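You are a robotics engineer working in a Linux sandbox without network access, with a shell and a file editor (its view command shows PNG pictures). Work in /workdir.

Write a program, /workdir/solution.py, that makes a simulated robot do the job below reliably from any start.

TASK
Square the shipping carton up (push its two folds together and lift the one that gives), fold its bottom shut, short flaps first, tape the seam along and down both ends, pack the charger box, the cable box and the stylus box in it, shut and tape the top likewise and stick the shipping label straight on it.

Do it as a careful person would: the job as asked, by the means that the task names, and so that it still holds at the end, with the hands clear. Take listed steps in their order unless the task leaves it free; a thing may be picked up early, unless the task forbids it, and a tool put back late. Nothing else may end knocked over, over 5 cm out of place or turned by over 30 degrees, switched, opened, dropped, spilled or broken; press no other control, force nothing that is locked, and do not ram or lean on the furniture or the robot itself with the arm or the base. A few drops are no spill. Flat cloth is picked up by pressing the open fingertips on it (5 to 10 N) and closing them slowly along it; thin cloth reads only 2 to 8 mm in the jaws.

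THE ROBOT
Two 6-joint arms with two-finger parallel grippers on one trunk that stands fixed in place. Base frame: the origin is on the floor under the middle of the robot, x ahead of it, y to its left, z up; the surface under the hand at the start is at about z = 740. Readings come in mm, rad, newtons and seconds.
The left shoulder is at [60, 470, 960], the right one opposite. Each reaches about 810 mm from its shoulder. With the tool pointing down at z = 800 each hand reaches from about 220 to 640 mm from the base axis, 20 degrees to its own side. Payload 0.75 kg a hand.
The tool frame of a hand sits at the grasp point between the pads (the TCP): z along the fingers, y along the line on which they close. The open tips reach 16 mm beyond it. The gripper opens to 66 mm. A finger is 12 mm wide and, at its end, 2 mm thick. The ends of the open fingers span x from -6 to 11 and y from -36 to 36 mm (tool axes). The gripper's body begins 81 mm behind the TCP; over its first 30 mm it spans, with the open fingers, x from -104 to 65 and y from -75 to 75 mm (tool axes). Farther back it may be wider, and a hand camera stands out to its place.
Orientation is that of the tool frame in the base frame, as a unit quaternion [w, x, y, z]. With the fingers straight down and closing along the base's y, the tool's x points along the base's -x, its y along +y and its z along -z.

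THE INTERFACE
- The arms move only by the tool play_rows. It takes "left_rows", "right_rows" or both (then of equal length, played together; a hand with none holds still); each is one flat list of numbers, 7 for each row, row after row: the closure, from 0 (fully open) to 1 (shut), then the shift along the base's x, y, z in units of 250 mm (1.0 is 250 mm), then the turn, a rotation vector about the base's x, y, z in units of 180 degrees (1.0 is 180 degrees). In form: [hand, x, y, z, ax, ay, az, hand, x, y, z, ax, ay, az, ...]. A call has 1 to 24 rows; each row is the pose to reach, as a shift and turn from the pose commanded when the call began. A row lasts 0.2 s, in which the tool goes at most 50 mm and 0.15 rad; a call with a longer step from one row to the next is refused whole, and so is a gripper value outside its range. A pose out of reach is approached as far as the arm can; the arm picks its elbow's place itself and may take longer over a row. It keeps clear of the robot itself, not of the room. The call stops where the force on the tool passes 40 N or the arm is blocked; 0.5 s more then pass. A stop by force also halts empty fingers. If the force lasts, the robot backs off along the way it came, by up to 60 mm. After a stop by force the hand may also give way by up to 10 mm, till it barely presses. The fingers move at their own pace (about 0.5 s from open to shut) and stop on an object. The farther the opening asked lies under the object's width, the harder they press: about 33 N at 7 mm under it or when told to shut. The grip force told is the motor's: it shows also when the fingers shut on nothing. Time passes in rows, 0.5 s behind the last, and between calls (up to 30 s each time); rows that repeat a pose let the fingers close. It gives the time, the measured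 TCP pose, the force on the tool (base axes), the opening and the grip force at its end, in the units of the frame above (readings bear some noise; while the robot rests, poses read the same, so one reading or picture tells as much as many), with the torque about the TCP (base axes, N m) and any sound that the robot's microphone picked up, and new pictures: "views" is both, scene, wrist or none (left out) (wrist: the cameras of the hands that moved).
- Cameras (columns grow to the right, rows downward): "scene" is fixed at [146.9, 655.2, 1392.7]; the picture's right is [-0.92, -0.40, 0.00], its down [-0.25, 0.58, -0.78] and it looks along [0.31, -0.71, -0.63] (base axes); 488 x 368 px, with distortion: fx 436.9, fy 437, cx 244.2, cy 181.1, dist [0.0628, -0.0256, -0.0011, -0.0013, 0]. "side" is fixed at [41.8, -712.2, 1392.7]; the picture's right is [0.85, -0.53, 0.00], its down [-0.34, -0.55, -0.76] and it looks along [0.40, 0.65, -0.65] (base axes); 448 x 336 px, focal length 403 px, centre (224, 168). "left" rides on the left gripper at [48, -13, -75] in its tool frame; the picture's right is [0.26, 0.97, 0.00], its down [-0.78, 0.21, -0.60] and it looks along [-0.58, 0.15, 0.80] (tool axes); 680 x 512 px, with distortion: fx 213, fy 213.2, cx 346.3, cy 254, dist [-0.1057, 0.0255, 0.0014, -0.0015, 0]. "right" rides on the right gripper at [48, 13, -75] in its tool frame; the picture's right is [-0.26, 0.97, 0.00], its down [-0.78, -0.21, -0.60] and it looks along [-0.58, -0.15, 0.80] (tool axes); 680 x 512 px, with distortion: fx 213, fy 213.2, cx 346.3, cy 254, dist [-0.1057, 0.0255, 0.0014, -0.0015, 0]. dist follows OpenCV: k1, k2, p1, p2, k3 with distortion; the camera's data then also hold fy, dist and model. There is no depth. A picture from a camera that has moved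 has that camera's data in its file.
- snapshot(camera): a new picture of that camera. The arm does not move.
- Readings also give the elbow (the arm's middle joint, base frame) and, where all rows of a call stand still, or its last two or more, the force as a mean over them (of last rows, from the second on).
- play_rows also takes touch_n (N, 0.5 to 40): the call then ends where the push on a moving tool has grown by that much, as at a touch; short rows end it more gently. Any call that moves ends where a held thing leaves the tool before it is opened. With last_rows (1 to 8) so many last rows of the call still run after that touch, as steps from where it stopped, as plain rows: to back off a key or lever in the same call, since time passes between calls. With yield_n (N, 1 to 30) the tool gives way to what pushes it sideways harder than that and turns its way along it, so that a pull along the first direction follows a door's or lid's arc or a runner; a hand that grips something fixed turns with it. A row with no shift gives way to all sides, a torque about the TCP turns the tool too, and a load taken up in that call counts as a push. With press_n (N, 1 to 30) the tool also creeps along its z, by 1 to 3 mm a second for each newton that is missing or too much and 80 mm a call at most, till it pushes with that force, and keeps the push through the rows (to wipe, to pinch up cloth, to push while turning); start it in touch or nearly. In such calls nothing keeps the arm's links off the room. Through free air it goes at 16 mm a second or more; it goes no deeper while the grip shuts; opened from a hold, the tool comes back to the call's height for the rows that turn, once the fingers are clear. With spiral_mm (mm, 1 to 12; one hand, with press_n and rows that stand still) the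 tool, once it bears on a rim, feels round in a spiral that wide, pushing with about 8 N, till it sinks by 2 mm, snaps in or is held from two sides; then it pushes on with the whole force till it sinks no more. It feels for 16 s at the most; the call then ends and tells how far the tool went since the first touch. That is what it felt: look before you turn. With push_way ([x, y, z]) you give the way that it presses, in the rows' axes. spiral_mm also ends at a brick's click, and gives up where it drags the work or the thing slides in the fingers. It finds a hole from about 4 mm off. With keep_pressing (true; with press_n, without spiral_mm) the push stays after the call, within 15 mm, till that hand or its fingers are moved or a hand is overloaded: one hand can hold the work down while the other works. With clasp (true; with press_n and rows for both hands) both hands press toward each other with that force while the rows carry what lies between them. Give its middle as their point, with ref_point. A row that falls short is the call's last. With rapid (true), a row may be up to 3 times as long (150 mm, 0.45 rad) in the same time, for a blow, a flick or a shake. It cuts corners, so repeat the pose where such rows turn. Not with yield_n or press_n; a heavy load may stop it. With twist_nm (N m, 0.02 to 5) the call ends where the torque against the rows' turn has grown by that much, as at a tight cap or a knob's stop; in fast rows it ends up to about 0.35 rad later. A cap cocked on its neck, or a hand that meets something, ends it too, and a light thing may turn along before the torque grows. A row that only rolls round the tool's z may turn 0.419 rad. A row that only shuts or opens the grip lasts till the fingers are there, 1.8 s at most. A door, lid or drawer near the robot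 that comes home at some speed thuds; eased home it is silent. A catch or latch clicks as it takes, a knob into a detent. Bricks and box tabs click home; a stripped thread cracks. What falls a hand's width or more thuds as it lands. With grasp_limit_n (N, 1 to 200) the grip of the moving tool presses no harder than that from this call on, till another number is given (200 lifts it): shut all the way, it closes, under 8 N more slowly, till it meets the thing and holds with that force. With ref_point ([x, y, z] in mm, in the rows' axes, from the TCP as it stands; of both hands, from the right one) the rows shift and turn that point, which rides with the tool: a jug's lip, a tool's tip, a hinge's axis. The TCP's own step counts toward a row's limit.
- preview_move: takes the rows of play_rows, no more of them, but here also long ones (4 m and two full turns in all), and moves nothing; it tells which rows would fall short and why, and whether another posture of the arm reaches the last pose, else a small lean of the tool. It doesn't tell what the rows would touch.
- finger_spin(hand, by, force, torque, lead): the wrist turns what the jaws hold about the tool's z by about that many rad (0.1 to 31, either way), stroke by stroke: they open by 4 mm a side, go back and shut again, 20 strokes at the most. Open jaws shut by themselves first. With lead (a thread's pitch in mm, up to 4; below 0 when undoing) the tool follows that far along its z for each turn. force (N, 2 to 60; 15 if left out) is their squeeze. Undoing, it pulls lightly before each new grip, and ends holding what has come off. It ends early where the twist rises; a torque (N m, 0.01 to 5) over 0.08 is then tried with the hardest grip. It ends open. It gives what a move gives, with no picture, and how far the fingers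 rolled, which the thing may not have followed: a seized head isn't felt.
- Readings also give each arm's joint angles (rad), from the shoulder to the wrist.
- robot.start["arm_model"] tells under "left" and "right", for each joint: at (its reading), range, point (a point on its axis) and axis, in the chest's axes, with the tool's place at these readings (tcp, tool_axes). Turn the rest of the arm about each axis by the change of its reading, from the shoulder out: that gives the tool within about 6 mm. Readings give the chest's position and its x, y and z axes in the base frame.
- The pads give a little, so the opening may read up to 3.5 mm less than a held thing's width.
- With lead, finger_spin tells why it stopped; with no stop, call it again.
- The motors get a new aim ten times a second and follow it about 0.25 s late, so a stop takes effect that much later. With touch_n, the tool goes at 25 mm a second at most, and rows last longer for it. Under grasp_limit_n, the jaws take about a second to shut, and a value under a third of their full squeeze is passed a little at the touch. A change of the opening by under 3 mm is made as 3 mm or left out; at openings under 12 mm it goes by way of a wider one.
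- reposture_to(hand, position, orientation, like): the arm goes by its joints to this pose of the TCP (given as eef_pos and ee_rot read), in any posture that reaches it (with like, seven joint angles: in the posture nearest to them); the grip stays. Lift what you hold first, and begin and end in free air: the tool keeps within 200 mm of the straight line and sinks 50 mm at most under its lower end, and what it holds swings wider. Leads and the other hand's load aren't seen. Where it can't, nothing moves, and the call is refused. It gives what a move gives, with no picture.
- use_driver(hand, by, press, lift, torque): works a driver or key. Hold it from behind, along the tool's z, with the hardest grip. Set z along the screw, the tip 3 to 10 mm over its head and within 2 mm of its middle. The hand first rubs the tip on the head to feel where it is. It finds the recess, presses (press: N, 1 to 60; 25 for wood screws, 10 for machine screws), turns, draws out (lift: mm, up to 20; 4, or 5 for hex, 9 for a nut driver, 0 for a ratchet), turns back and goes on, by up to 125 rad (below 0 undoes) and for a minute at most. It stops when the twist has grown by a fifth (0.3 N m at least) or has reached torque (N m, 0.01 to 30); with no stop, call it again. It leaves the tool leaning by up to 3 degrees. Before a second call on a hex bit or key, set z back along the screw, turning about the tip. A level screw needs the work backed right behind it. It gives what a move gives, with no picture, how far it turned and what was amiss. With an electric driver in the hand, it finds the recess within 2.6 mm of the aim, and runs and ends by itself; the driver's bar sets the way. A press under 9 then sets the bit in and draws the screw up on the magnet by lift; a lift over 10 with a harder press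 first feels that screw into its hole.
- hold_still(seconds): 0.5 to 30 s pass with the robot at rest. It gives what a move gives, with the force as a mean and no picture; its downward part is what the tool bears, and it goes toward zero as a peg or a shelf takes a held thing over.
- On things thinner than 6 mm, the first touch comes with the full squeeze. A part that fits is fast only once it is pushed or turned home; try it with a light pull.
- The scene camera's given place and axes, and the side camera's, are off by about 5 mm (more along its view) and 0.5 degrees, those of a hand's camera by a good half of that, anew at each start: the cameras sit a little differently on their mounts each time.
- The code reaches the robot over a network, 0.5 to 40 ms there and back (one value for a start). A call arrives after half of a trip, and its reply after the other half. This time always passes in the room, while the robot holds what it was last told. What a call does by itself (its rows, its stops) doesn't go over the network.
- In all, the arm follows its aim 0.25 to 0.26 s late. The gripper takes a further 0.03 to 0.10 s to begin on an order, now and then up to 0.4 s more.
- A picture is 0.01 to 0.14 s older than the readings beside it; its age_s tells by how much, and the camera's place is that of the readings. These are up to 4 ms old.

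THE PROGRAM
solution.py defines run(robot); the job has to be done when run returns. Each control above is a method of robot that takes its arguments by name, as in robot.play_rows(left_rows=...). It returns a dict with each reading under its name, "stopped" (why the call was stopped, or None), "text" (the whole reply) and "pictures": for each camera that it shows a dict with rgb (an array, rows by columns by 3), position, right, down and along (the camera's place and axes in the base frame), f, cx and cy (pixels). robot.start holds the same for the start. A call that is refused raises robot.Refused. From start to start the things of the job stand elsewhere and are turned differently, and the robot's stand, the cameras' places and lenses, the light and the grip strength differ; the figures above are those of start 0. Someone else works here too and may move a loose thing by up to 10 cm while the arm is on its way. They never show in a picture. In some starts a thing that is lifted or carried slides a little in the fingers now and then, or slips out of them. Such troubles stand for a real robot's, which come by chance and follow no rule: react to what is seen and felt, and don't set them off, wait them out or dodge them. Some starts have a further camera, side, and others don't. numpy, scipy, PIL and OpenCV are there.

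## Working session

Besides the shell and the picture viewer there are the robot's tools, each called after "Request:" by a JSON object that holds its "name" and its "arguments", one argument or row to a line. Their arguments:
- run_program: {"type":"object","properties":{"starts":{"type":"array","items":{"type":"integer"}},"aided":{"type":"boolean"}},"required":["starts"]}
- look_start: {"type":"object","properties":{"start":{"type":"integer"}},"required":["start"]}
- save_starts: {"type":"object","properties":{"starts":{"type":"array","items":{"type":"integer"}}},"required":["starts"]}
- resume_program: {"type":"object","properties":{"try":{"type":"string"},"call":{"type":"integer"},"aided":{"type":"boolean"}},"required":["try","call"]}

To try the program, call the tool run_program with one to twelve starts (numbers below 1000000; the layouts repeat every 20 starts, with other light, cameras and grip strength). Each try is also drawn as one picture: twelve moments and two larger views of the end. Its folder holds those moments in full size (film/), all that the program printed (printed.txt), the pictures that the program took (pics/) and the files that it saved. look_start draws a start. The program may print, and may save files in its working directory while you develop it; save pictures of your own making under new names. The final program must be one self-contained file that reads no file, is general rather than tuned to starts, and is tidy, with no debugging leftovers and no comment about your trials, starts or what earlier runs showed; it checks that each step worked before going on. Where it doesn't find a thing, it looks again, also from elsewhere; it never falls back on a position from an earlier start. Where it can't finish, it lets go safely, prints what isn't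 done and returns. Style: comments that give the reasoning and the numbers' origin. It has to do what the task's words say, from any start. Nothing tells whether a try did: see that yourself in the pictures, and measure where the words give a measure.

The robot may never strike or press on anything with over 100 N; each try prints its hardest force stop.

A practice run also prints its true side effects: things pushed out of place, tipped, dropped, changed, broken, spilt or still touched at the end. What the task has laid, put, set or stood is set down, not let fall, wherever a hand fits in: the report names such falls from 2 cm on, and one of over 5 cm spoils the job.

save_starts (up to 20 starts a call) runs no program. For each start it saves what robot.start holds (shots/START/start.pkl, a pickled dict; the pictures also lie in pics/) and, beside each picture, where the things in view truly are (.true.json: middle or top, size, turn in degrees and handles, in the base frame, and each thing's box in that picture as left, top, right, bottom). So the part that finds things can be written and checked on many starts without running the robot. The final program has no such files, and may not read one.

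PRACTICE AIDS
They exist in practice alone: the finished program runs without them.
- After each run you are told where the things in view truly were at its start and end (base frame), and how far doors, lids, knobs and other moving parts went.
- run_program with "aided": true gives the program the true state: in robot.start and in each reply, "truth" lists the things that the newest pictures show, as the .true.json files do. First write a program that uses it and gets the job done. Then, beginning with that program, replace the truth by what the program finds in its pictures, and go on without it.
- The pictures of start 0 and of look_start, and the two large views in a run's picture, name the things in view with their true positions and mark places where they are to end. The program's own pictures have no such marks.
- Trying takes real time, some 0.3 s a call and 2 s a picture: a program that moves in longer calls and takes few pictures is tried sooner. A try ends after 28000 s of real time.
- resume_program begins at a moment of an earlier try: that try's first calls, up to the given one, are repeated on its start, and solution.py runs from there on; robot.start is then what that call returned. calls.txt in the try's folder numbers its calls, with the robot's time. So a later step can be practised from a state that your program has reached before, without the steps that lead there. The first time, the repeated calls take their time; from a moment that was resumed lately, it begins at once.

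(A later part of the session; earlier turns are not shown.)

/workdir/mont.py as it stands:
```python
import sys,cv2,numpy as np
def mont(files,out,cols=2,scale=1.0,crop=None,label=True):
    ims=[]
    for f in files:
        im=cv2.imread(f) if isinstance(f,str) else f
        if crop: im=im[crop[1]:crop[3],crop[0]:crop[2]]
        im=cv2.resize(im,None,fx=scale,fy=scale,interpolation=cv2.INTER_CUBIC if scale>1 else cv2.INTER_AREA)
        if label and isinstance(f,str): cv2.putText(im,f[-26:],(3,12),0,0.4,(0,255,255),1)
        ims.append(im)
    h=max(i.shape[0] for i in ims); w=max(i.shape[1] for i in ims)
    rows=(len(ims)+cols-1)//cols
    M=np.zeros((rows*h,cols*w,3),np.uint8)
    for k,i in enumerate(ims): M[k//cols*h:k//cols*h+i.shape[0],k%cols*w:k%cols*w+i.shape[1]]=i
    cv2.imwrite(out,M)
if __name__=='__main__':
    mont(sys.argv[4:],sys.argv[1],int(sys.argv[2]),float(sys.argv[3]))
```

View /workdir/v/a.png

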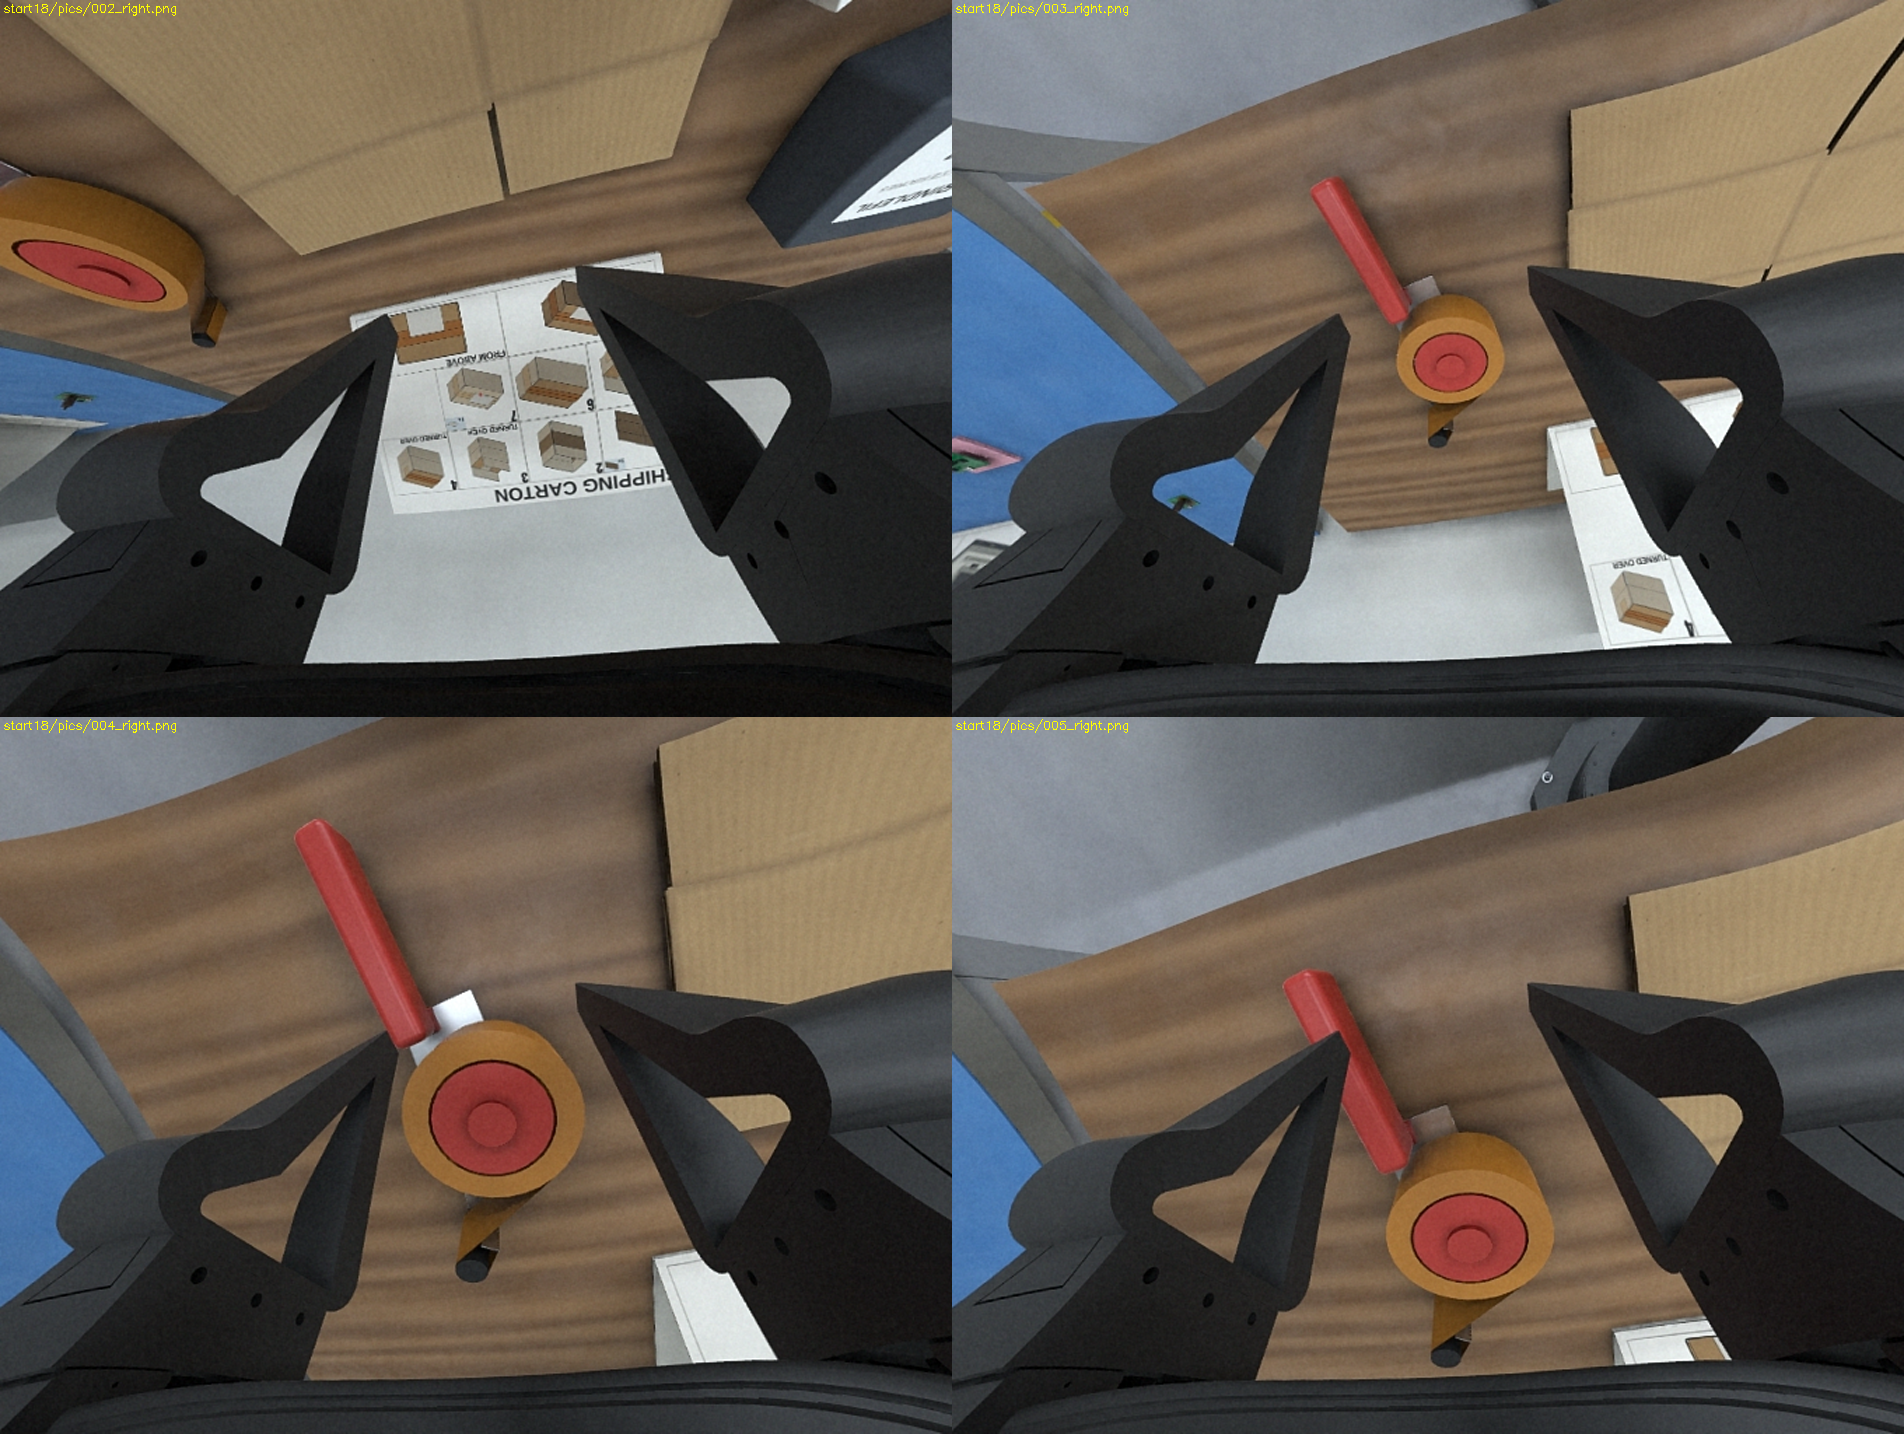

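View /workdir/runs/002_start18/film.png

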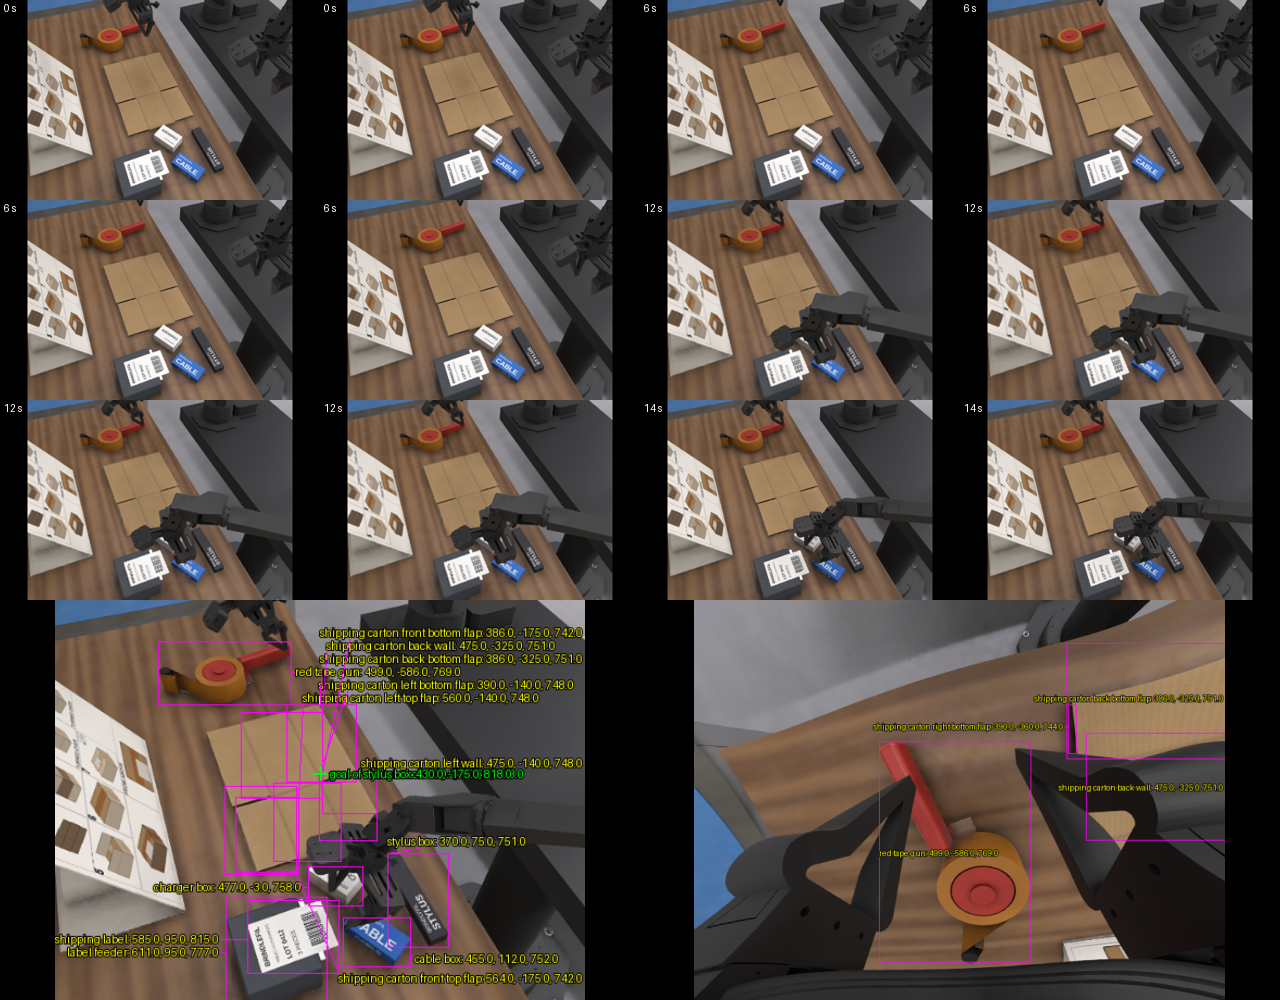

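```bash
cd /workdir; mkdir -p src exp; cat > exp/base.py <<'E'
import numpy as np, cv2, json, pickle
from scipy.spatial.transform import Rotation as Rot
np.set_printoptions(precision=1,suppress=True,linewidth=200)
def q2R(q): return Rot.from_quat([q[1],q[2],q[3],q[0]]).as_matrix()
def R2q(R):
    x,y,z,w=Rot.from_matrix(R).as_quat(); return [w,x,y,z]
DOWN=np.diag([-1.,1,-1])
def Rz(a): return Rot.from_euler('z',a,degrees=True).as_matrix()
def Ry(a): return Rot.from_euler('y',a,degrees=True).as_matrix()
def Rx(a): return Rot.from_euler('x',a,degrees=True).as_matrix()
def V(*a): return np.array(a,float)
def rv(R): return Rot.from_matrix(R).as_rotvec()
class B:
    def __init__(s,robot):
        s.robot=robot; s.r=robot.start; s.n=0; s.log=[]
        s.cmd={h:(np.array(s.r[h+'_eef_pos']),q2R(s.r[h+'_ee_rot'])) for h in('left','right')}
        s.g={'left':0,'right':0}
    def pose(s,h): return np.array(s.r[h+'_eef_pos']),q2R(s.r[h+'_ee_rot'])
    def truth(s,name,r=None):
        for t in (r or s.r)['truth']:
            if t['name']==name: return t
    def move(s,views=None,speed=40,hold=1,n=None,quiet=False,**k):
        T={h:k.pop(h) for h in('left','right') if h in k}
        N=1
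        for h,t in T.items():
            p0,R0=s.cmd[h]; p=p0 if t[0] is None else np.array(t[0],float); R=R0 if t[1] is None else t[1]
            g=t[2] if len(t)>2 else s.g[h]
            T[h]=(p,R,g)
            N=max(N,int(max(np.linalg.norm(p-p0)/speed,np.linalg.norm(rv(R@R0.T))/(0.14*speed/45)))+1)
        N=n or N
        S={h:s.cmd[h] for h in T}
        W={h:[(S[h][0]+(t[0]-S[h][0])*min(i,N)/N,Rot.from_rotvec(rv(t[1]@S[h][1].T)*min(i,N)/N).as_matrix()@S[h][1],t[2]) for i in range(1,N+1+hold)] for h,t in T.items()}
        return s.play(W,views,quiet,**k)
    def play(s,W,views=None,quiet=False,**k):
        N=len(next(iter(W.values())))
        for a in range(0,N,24):
            kw=dict(k)
            for h,w in W.items():
                p0,R0=s.cmd[h]; rows=[]
                for p,R,g in w[a:a+24]: rows+=[g,*((p-p0)/250),*(rv(R@R0.T)/np.pi)]
                kw[h+'_rows']=[float(x) for x in rows]; s.cmd[h]=(p,R); s.g[h]=g
            if views and a+24>=N: kw['views']=views
            s.r=s.robot.play_rows(**kw); s.n+=1
            s.rec()
            if s.r['stopped']: print('STOPPED',s.r['stopped']); break
        if not quiet:
            for h in W: s.show(h)
        return s.r
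    def rec(s):
        d={k:v for k,v in s.r.items() if k not in('pictures',)}; d['cmd']=dict(s.cmd); d['n']=s.n; s.log.append(d)
    def show(s,h):
        p,R=s.pose(h); r=s.r
        print(f"#{s.n} t={r['t']} {h[0]} cmd{s.cmd[h][0]} err{p-s.cmd[h][0]} rot{np.degrees(rv(R@s.cmd[h][1].T))} F{np.array(r[h+'_force'])} T{r[h+'_torque']} op {r[h+'_opening']} {r[h+'_finger_force']}",r.get('sound',''))
    def snap(s,c):
        r=s.robot.snapshot(camera=c); s.n+=1; s.lastsnap=r; return r
    def save(s): pickle.dump(s.log,open('log.pkl','wb'))
def run(robot):
    b=B(robot)
    try: main(b)
    finally: b.save()
E
cat > exp/e1.py <<'E'
def main(b):
    b.move(left=([300,250,1050],DOWN))
    # leaflet
    for y in (-130,-330):
        b.move(right=([490,y,1010],Ry(-25)@DOWN),views='wrist')
        b.move(right=([520,y,1010],Ry(-50)@DOWN),views='wrist')
        b.move(right=([500,y,920],Ry(-45)@DOWN),views='wrist')
    b.move(right=([480,-330,850],Ry(-45)@DOWN),views='wrist')
    b.move(right=([480,-150,850],Ry(-45)@DOWN),views='wrist')
    b.move(right=([400,-330,950],DOWN))
    b.move(right=([400,-560,950],DOWN),views='wrist')
    t=b.truth('red tape gun'); print(t)
    c=np.array(t['centre']); Y=Rz(t['yaw'])
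    for off,R in [((70,0,90),DOWN),((140,0,70),Ry(10)@DOWN),((120,90,30),Rz(-90)@Ry(-10)@DOWN),((120,-90,30),Rz(90)@Ry(-10)@DOWN),((40,-120,30),Rz(90)@Ry(-10)@DOWN)]:
        b.move(right=(c+Y@V(*off[:2],130),Y@R))
        b.move(right=(c+Y@V(*off),Y@R),views='wrist')
        b.move(right=(c+Y@V(*off[:2],130),Y@R))
E
cat exp/base.py exp/e1.py > solution.py
```

```text
(no output)
```

Request:
{"name": "run_program", "arguments": {
  "starts": [8],
  "aided": true
}}

```text
start 8: the program ran to its end; ended at 45 s after 27 calls; force stops 0; side effects: none; picture: runs/003_start8/film.png
truly, at the start (base frame, mm): shipping carton middle [317.0, -161.0, 742.0], turned -65.0 degrees; charger box middle [313.0, 25.0, 758.0], turned -87.0 degrees; shipping carton inside top [277.0, -180.0, 818.0], turned -65.0 degrees; cable box middle [230.0, 209.0, 752.0], turned -72.0 degrees; stylus box middle [270.0, 110.0, 751.0], turned 10.0 degrees; shipping label middle [470.0, 54.0, 815.0], turned -70.0 degrees; shipping carton back top flap middle [461.0, -260.0, 751.0], turned to 0.0 degrees (shut 90.0, open 0.0); shipping carton back wall middle [380.0, -297.0, 751.0], turned to 178.0 degrees (shut 90.0, open 0.0); leaflet middle [633.0, -243.0, 873.0], turned -88.0 degrees; shipping carton front top flap middle [398.0, -124.0, 742.0], turned to 0.0 degrees (shut 90.0, open 0.0); shipping carton back bottom flap middle [299.0, -335.0, 751.0], turned to 0.0 degrees (shut 90.0, open 0.0); shipping carton left top flap middle [380.0, -94.0, 748.0], turned to 0.0 degrees (shut 90.0, open 0.0); shipping carton left wall middle [303.0, -129.0, 748.0], turned to 2.0 degrees (shut 90.0, open 0.0); shipping carton front bottom flap middle [237.0, -199.0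, 742.0], turned to 0.0 degrees (shut 90.0, open 0.0); shipping carton left bottom flap middle [225.0, -165.0, 748.0], turned to 0.0 degrees (shut 90.0, open 0.0); label feeder middle [494.0, 63.0, 777.0], turned -70.0 degrees
truly, at the end (base frame, mm): shipping carton middle [317.0, -161.0, 742.0], turned -65.0 degrees; charger box middle [313.0, 25.0, 758.0], turned -87.0 degrees; shipping carton inside top [277.0, -180.0, 818.0], turned -65.0 degrees; cable box middle [230.0, 209.0, 752.0], turned -72.0 degrees; stylus box middle [270.0, 110.0, 751.0], turned 10.0 degrees; shipping label middle [470.0, 54.0, 815.0], turned -70.0 degrees; red tape gun middle [350.0, -584.0, 769.0], turned 32.0 degrees; shipping carton right bottom flap middle [318.0, -365.0, 744.0], turned to -0.0 degrees (shut 90.0, open 0.0); shipping carton right wall middle [395.0, -330.0, 744.0], turned to 2.0 degrees (shut 90.0, open 0.0); shipping carton back bottom flap middle [299.0, -335.0, 751.0], turned to 0.0 degrees (shut 90.0, open 0.0); label feeder middle [494.0, 63.0, 777.0], turned -70.0 degrees; shipping carton back wall middle [380.0, -297.0, 751.0], turned to 178.0 degrees (shut 90.0, open 0.0); shipping carton back top flap middle [461.0, -260.0, 751.0], turned to 0.0 degrees (shut 90.0, open 0.0)
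truly, parts that move: shipping carton back top flap turns from 90 (shut) to 0 (open) degrees: 0 at the start, 0 to 0 on the way, 0 at the end; shipping carton back wall turns from 90 (shut) to 0 (open) degrees: 178 at the start, 178 to 178 on the way, 178 at the end; shipping carton front top flap turns from 90 (shut) to 0 (open) degrees: 0 at the start, 0 to 0 on the way, 0 at the end; shipping carton back bottom flap turns from 90 (shut) to 0 (open) degrees: 0 at the start, 0 to 0 on the way, 0 at the end; shipping carton left top flap turns from 90 (shut) to 0 (open) degrees: 0 at the start, 0 to 0 on the way, 0 at the end; shipping carton left wall turns from 90 (shut) to 0 (open) degrees: 2 at the start, 2 to 2 on the way, 2 at the end; shipping carton front bottom flap turns from 90 (shut) to 0 (open) degrees: 0 at the start, 0 to 0 on the way, 0 at the end; shipping carton left bottom flap turns from 90 (shut) to 0 (open) degrees: 0 at the start, 0 to 0 on the way, 0 at the end
  850.] err[-1.  -5.5  1.3] rot[ 0.2 -0.3  0.2] F[-6.5 -9.9  3.4] T[0.18, 0.0, 0.25] op 65.9 0.0 
#10 t=16.3 r cmd[ 400. -330.  950.] err[-3.1 -0.5 -7.1] rot[-0.3  1.4  0.1] F[-0.1  0.7 -7.9] T[0.06, -0.34, -0.02] op 65.9 0.0 
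#11 t=18.2 r cmd[ 400. -560.  950.] err[-3.   2.4  4.1] rot[ 0.8 -0.2  0.1] F[-10.3   3.5  -2.9] T[-0.17, -0.18, 0.04] op 65.9 0.1 
{'name': 'red tape gun', 'centre': [350.0, -584.0, 769.0], 'size': [307.0, 125.0, 58.0], 'yaw': 32.0, 'tilt': 0, 'foot_top_z': [740.0, 798.0], 'handles': [[279.0, -649.0, 769.0]]}
#12 t=20.0 r cmd[ 409.4 -546.9  899. ] err[-0.6  0.   6.4] rot[ 1.1 -0.3 -0.5] F[ 3.7 -1.6  4.6] T[0.05, 0.36, -0.03] op 65.9 0.1 
#13 t=21.1 r cmd[ 409.4 -546.9  859. ] err[0.1 0.1 7.1] rot[ 0.9 -0.5 -0.3] F[ 1.4 -1.1  6. ] T[0.02, 0.32, 0.04] op 65.9 0.0 
#14 t=22.3 r cmd[ 409.4 -546.9  899. ] err[-6.2  1.9 -7.5] rot[ 1.5  1.7 -0.1] F[-0.2  0.7 -8.2] T[-0.08, -0.32, 0.0] op 65.9 0.2 
#15 t=23.4 r cmd[ 468.7 -509.8  899. ] err[-4.  -0.2  4. ] rot[ 1.2 -0.1 -0.2] F[-13.6   0.7  -1.7] T[0.07, -0.35, 0.0] op 65.9 0.2 
#16 t=24.6 r cmd[ 468.7 -509.8  839. ] err[-1.3  0.4  6.9] rot[ 1.1 -0.3 -0.2] F[ 0.7 -0.6  4.7] T[0.05, 0.34, -0.02] op 65.9 0.1 
#17 t=25.7 r cmd[ 468.7 -509.8  899. ] err[ -5.7  -0.4 -11.2] rot[ 1.   2.1 -0.3] F[-0.9 -0.2 -7.4] T[-0.09, -0.36, 0.03] op 65.9 0.1 
#18 t=29.1 r cmd[ 404.1 -444.1  899. ] err[-1.8 -0.7 -2.5] rot[-0.7  1.  -0.1] F[12.8  2.2 -1.3] T[0.0, 0.39, -0.08] op 65.9 0.1 
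#19 t=30.4 r cmd[ 404.1 -444.1  799. ] err[ 0.7 -1.4  8. ] rot[-0.4 -1.   0.1] F[2.8 1.2 5.7] T[-0.07, 0.33, -0.13] op 65.9 0.1 
#20 t=31.8 r cmd[ 404.1 -444.1  899. ] err[-6.1 -2.5 -4.3] rot[-1.   1.2 -0.3] F[-0.1 -0.2 -9.6] T[0.02, -0.31, 0.08] op 65.9 0.1 
#22 t=38.3 r cmd[ 499.5 -596.7  899. ] err[-2.5  2.8  2.4] rot[ 0.8  1.9 -0.1] F[-14.    6.   -1.6] T[-0.05, -0.37, -0.1] op 65.9 0.0 
#23 t=39.6 r cmd[ 499.5 -596.7  799. ] err[-1.7  1.1  8.1] rot[0.5 1.7 0. ] F[ 3.9 -0.3  5.1] T[0.08, 0.33, 0.04] op 65.9 0.0 
#24 t=41.0 r cmd[ 499.5 -596.7  899. ] err[ -4.3   3.1 -16.2] rot[1.7 3.8 0.1] F[-0.2 -0.5 -7.3] T[0.0, -0.38, -0.01] op 65.9 0.1 
#25 t=42.3 r cmd[ 447.5 -664.6  899. ] err[ -0.9   4.4 -11.2] rot[ 1.9  3.3 -0. ] F[14.9 -7.2 -1.5] T[0.26, 0.25, -0.02] op 65.9 0.0 
#26 t=43.6 r cmd[ 447.5 -664.6  799. ] err[0.7 1.  6.5] rot[ 0.6  1.4 -0. ] F[3.5 0.1 3.7] T[0.1, 0.32, 0.07] op 65.9 0.1 
#27 t=45.0 r cmd[ 447.5 -664.6  899. ] err[ -3.4   3.8 -12.4] rot[2.  3.4 0.3] F[-0.5  0.6 -6.6] T[-0.08, -0.35, -0.04] op 65.9 0.0
```

```bash
cd /workdir; D=$(ls -d runs/*|tail -1); ls $D $D/pics/*.png
```

```text
runs/003_start8/pics/000_left.png
runs/003_start8/pics/000_right.png
runs/003_start8/pics/000_scene.png
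runs/003_start8/pics/000_side.png
runs/003_start8/pics/002_right.png
runs/003_start8/pics/003_right.png
runs/003_start8/pics/004_right.png
runs/003_start8/pics/006_right.png
runs/003_start8/pics/007_right.png
runs/003_start8/pics/008_right.png
runs/003_start8/pics/009_right.png
runs/003_start8/pics/011_right.png
runs/003_start8/pics/013_right.png
runs/003_start8/pics/016_right.png
runs/003_start8/pics/020_right.png
runs/003_start8/pics/024_right.png
runs/003_start8/pics/029_right.png
runs/003_start8/pics/033_right.png

runs/003_start8:
calls.txt
film
film.png
log.pkl
pics
printed.txt
solution.py
```

```bash
cd /workdir; python3 -c "
import cv2
from mont import mont
P='runs/003_start8/pics/'
mont([cv2.imread(P+f'{i:03d}_right.png')[::-1,::-1] for i in (2,3,4,6,7,8)],'v/a.png',3,0.9)
"
```

```text
(no output)
```

View /workdir/v/a.png

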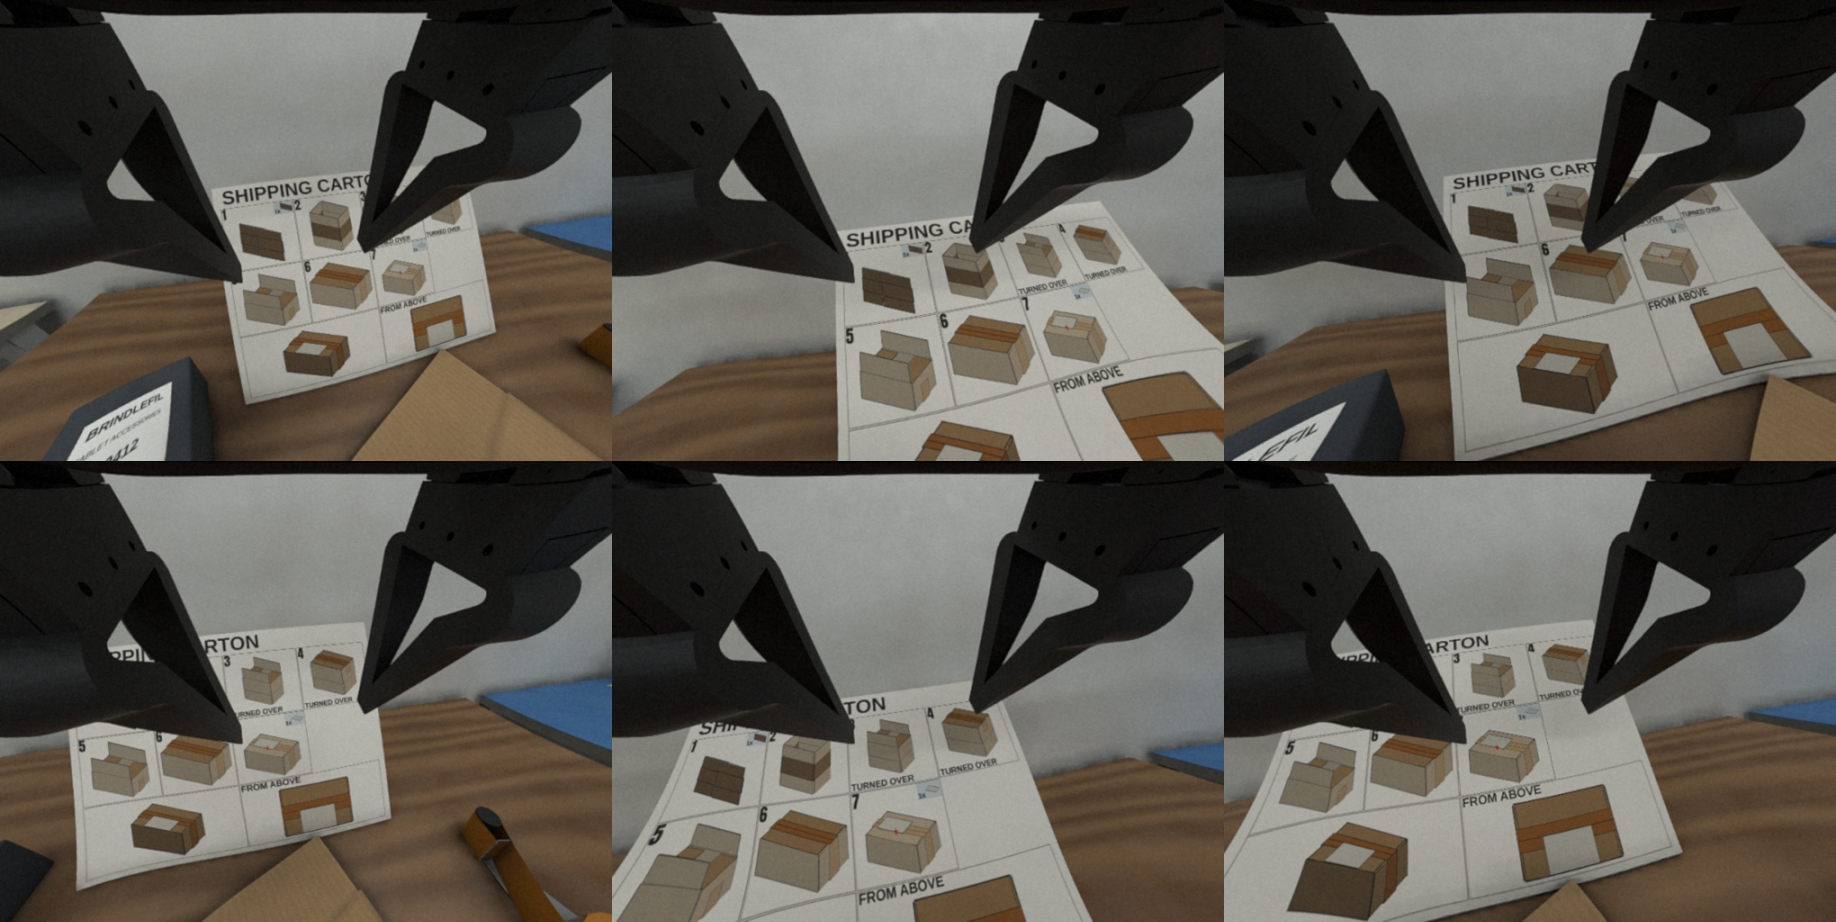

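```bash
cd /workdir; python3 -c "
import cv2,json,numpy as np
from mont import mont
P='runs/003_start8/pics/'
def und(i):
    im=cv2.imread(P+f'{i:03d}_right.png'); j=json.load(open(P+f'{i:03d}_right.json'))
    K=np.array([[j['f'],0,j['cx']],[0,j['fy'],j['cy']],[0,0,1]]); K2=np.array([[330,0,600],[0,330,450],[0,0,1.]])
    m=cv2.initUndistortRectifyMap(K,np.array(j['dist']),None,K2,(1200,900),cv2.CV_32FC1)
    return cv2.convertScaleAbs(cv2.remap(im,*m,cv2.INTER_CUBIC)[::-1,::-1],alpha=1.5)
mont([und(8)[450:,300:1000],und(9)[450:,300:1000]],'v/a.png',2,1.3)
mont([cv2.convertScaleAbs(cv2.imread(P+f'{i:03d}_right.png')[:400],alpha=1.6) for i in (13,16,20,24,29,33)],'v/b.png',3,0.95)
"
```

```text
(no output)
```

View /workdir/v/a.png

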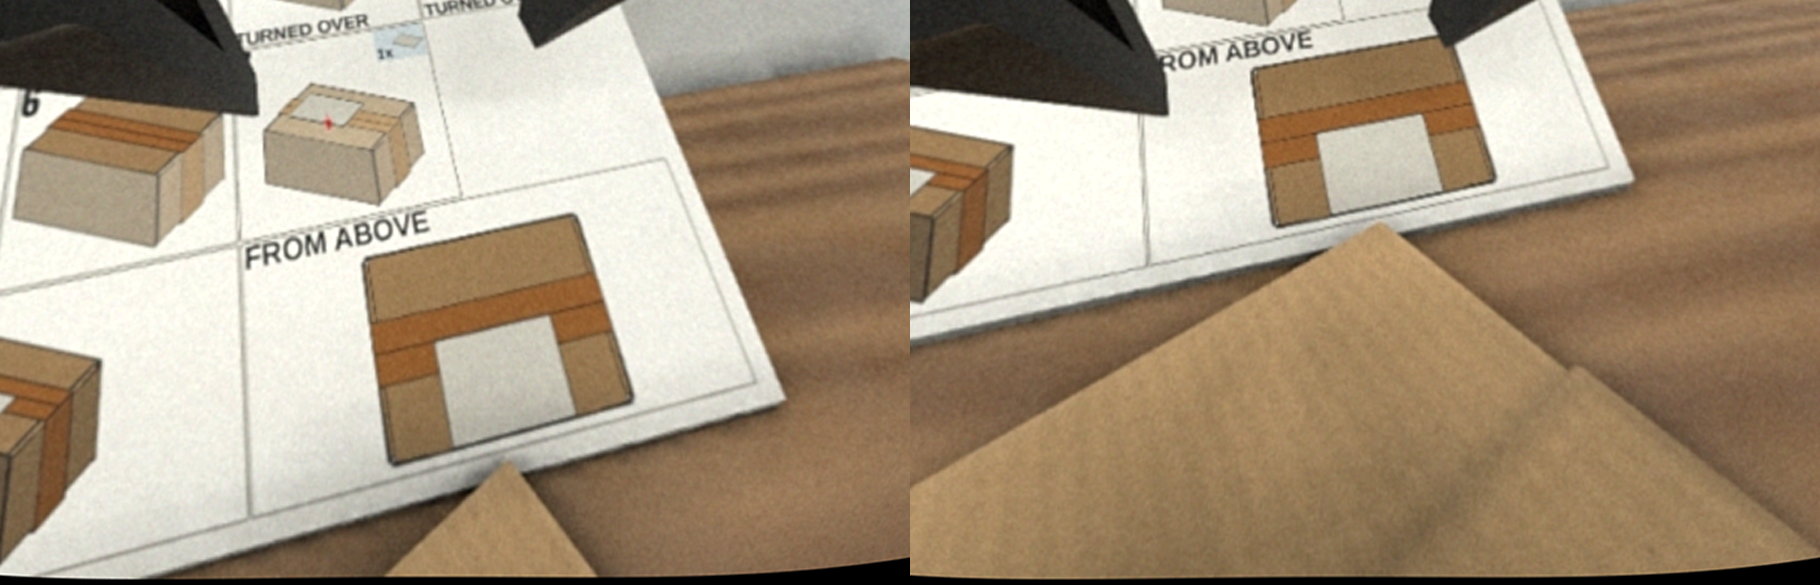

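View /workdir/v/b.png

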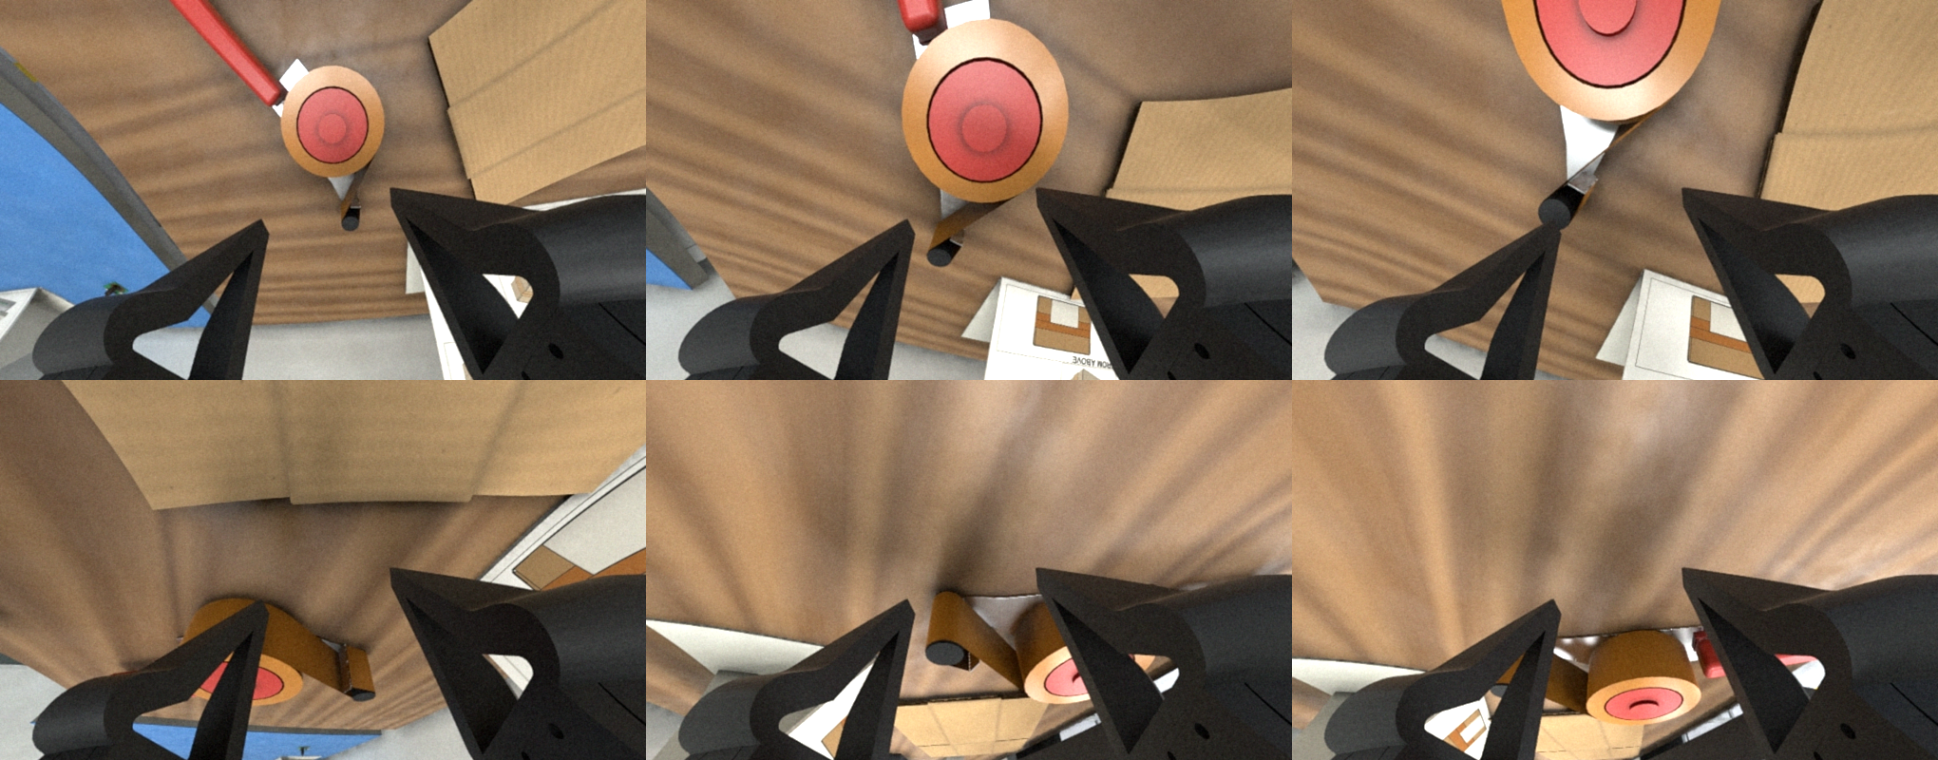

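```bash
cd /workdir; python3 -c "
import cv2,json,numpy as np
from mont import mont
P='runs/003_start8/pics/'
def c(i,x,y): return cv2.convertScaleAbs(cv2.imread(P+f'{i:03d}_right.png')[y-55:y+55,x-60:x+60],alpha=2.2)
mont([c(20,300,190),c(24,355,300),c(29,335,280),c(16,320,245),c(7,575,110) if 0 else c(6,135,85),c(13,365,210)],'v/a.png',3,4)
"
```

```text
(no output)
```

View /workdir/v/a.png

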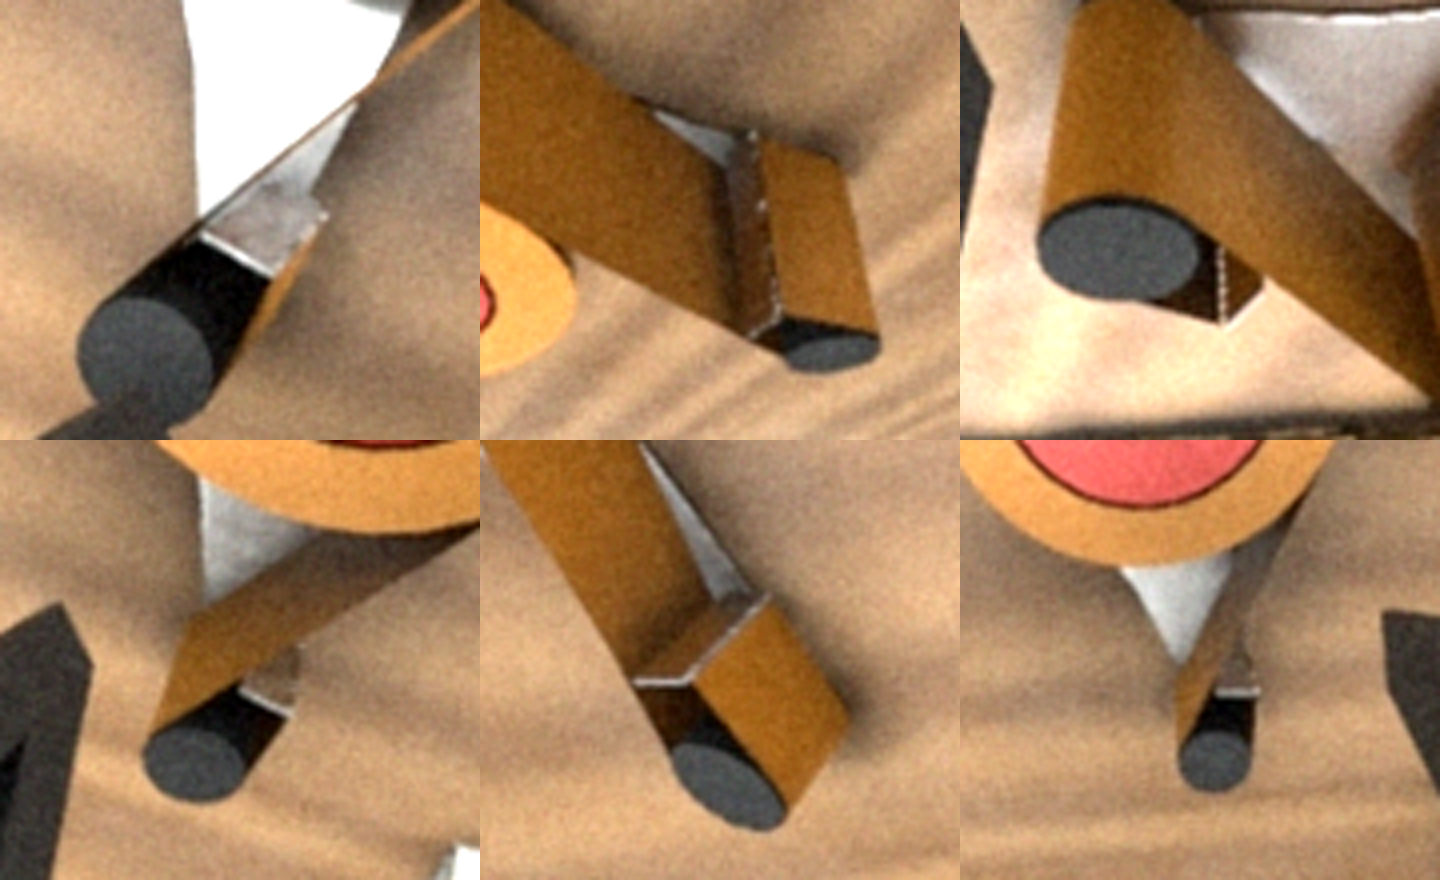

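```bash
cd /workdir; cat > dev.py <<'E'
import numpy as np, cv2, json, pickle, glob, os
from scipy.spatial.transform import Rotation as Rot
from mont import mont
np.set_printoptions(precision=2,suppress=True,linewidth=200)
def Rz(a): return Rot.from_euler('z',a,degrees=True).as_matrix()
def Ry(a): return Rot.from_euler('y',a,degrees=True).as_matrix()
def Rx(a): return Rot.from_euler('x',a,degrees=True).as_matrix()
def q2R(q): return Rot.from_quat([q[1],q[2],q[3],q[0]]).as_matrix()
def V(*a): return np.array(a,float)
def rv(R): return Rot.from_matrix(R).as_rotvec()
def last(k=1): return sorted(glob.glob('runs/*'))[-k]
def loadpic(f):
    j=json.load(open(f.replace('.png','.json'))); j['rgb']=cv2.imread(f)[:,:,::-1].copy(); return j
def camR(j):
    R=np.array([j['right'],j['down'],j['along']]).T; u,_,v=np.linalg.svd(R); return u@v
def proj(j,P,R=None,p=None):
    R=camR(j) if R is None else R; p=np.array(j['position']) if p is None else p
    c=(np.atleast_2d(P)-p)@R; x=c[:,0]/c[:,2]; y=c[:,1]/c[:,2]; r2=x*x+y*y
    k1,k2,p1,p2,k3=j.get('dist',[0]*5)
    d=1+k1*r2+k2*r2*r2
    u=np.stack([(x*d+2*p1*x*y+p2*(r2+2*x*x))*j['f']+j['cx'],(y*d+p1*(r2+2*y*y)+2*p2*x*y)*j.get('fy',j['f'])+j['cy']],1)
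    u[(c[:,2]<1)|(r2>6)]=np.nan
    return u
def ortho(j,z,x0,x1,y0,y1,s=1.0,R=None,p=None,F=None):
    xs=np.arange(x1,x0,-1/s); ys=np.arange(y1,y0,-1/s)
    X,Y=np.meshgrid(xs,ys,indexing='ij'); P=np.stack([X.ravel(),Y.ravel(),np.full(X.size,z)],1)
    if F is not None: P=P@F[1].T+F[0]
    u=np.nan_to_num(proj(j,P,R,p),nan=-9).astype(np.float32).reshape(*X.shape,2)
    return cv2.remap(j['rgb'][:,:,::-1],u[...,0],u[...,1],cv2.INTER_CUBIC)
def draw(im,j,segs,col=(0,255,0),R=None,p=None):
    for a,b in segs:
        u=proj(j,np.linspace(a,b,30),R,p)
        for q in u:
            if np.isfinite(q).all() and abs(q).max()<2000: cv2.circle(im,tuple(np.round(q).astype(int)),0,col,-1)
def boxsegs(c,size,R):
    s=np.array(size)/2; S=[]
    for a in range(3):
        for i in(-1,1):
            for k in(-1,1):
                e=np.zeros(3); e[(a+1)%3]=i; e[(a+2)%3]=k; d=np.eye(3)[a]
                S.append((c+R@(s*(e-d)),c+R@(s*(e+d))))
    return S
E
python3 -c "
from dev import *
ims=[]
for D,ids in (('runs/002_start18',['000_right','000_left','003_right','004_right','006_left','000_scene']),):
    T=pickle.load(open('shots/18/start.pkl','rb'))
    th=json.load(open('shots/18/pics/000_scene.true.json'))['things']
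    for i in ids:
        j=loadpic(f'{D}/pics/{i}.png'); im=j['rgb'][:,:,::-1].copy()
        for t in th:
            if len(t.get('size',[]))==3 and t['name']!='shipping carton': draw(im,j,boxsegs(V(*t['centre']),t['size'],Rz(t['yaw'])))
        draw(im,j,boxsegs(V(475,-250,746),(254,370,12),np.eye(3)),(0,0,255))
        ims.append(im)
mont(ims,'v/a.png',3,0.95)
"
```

```text
(no output)
```

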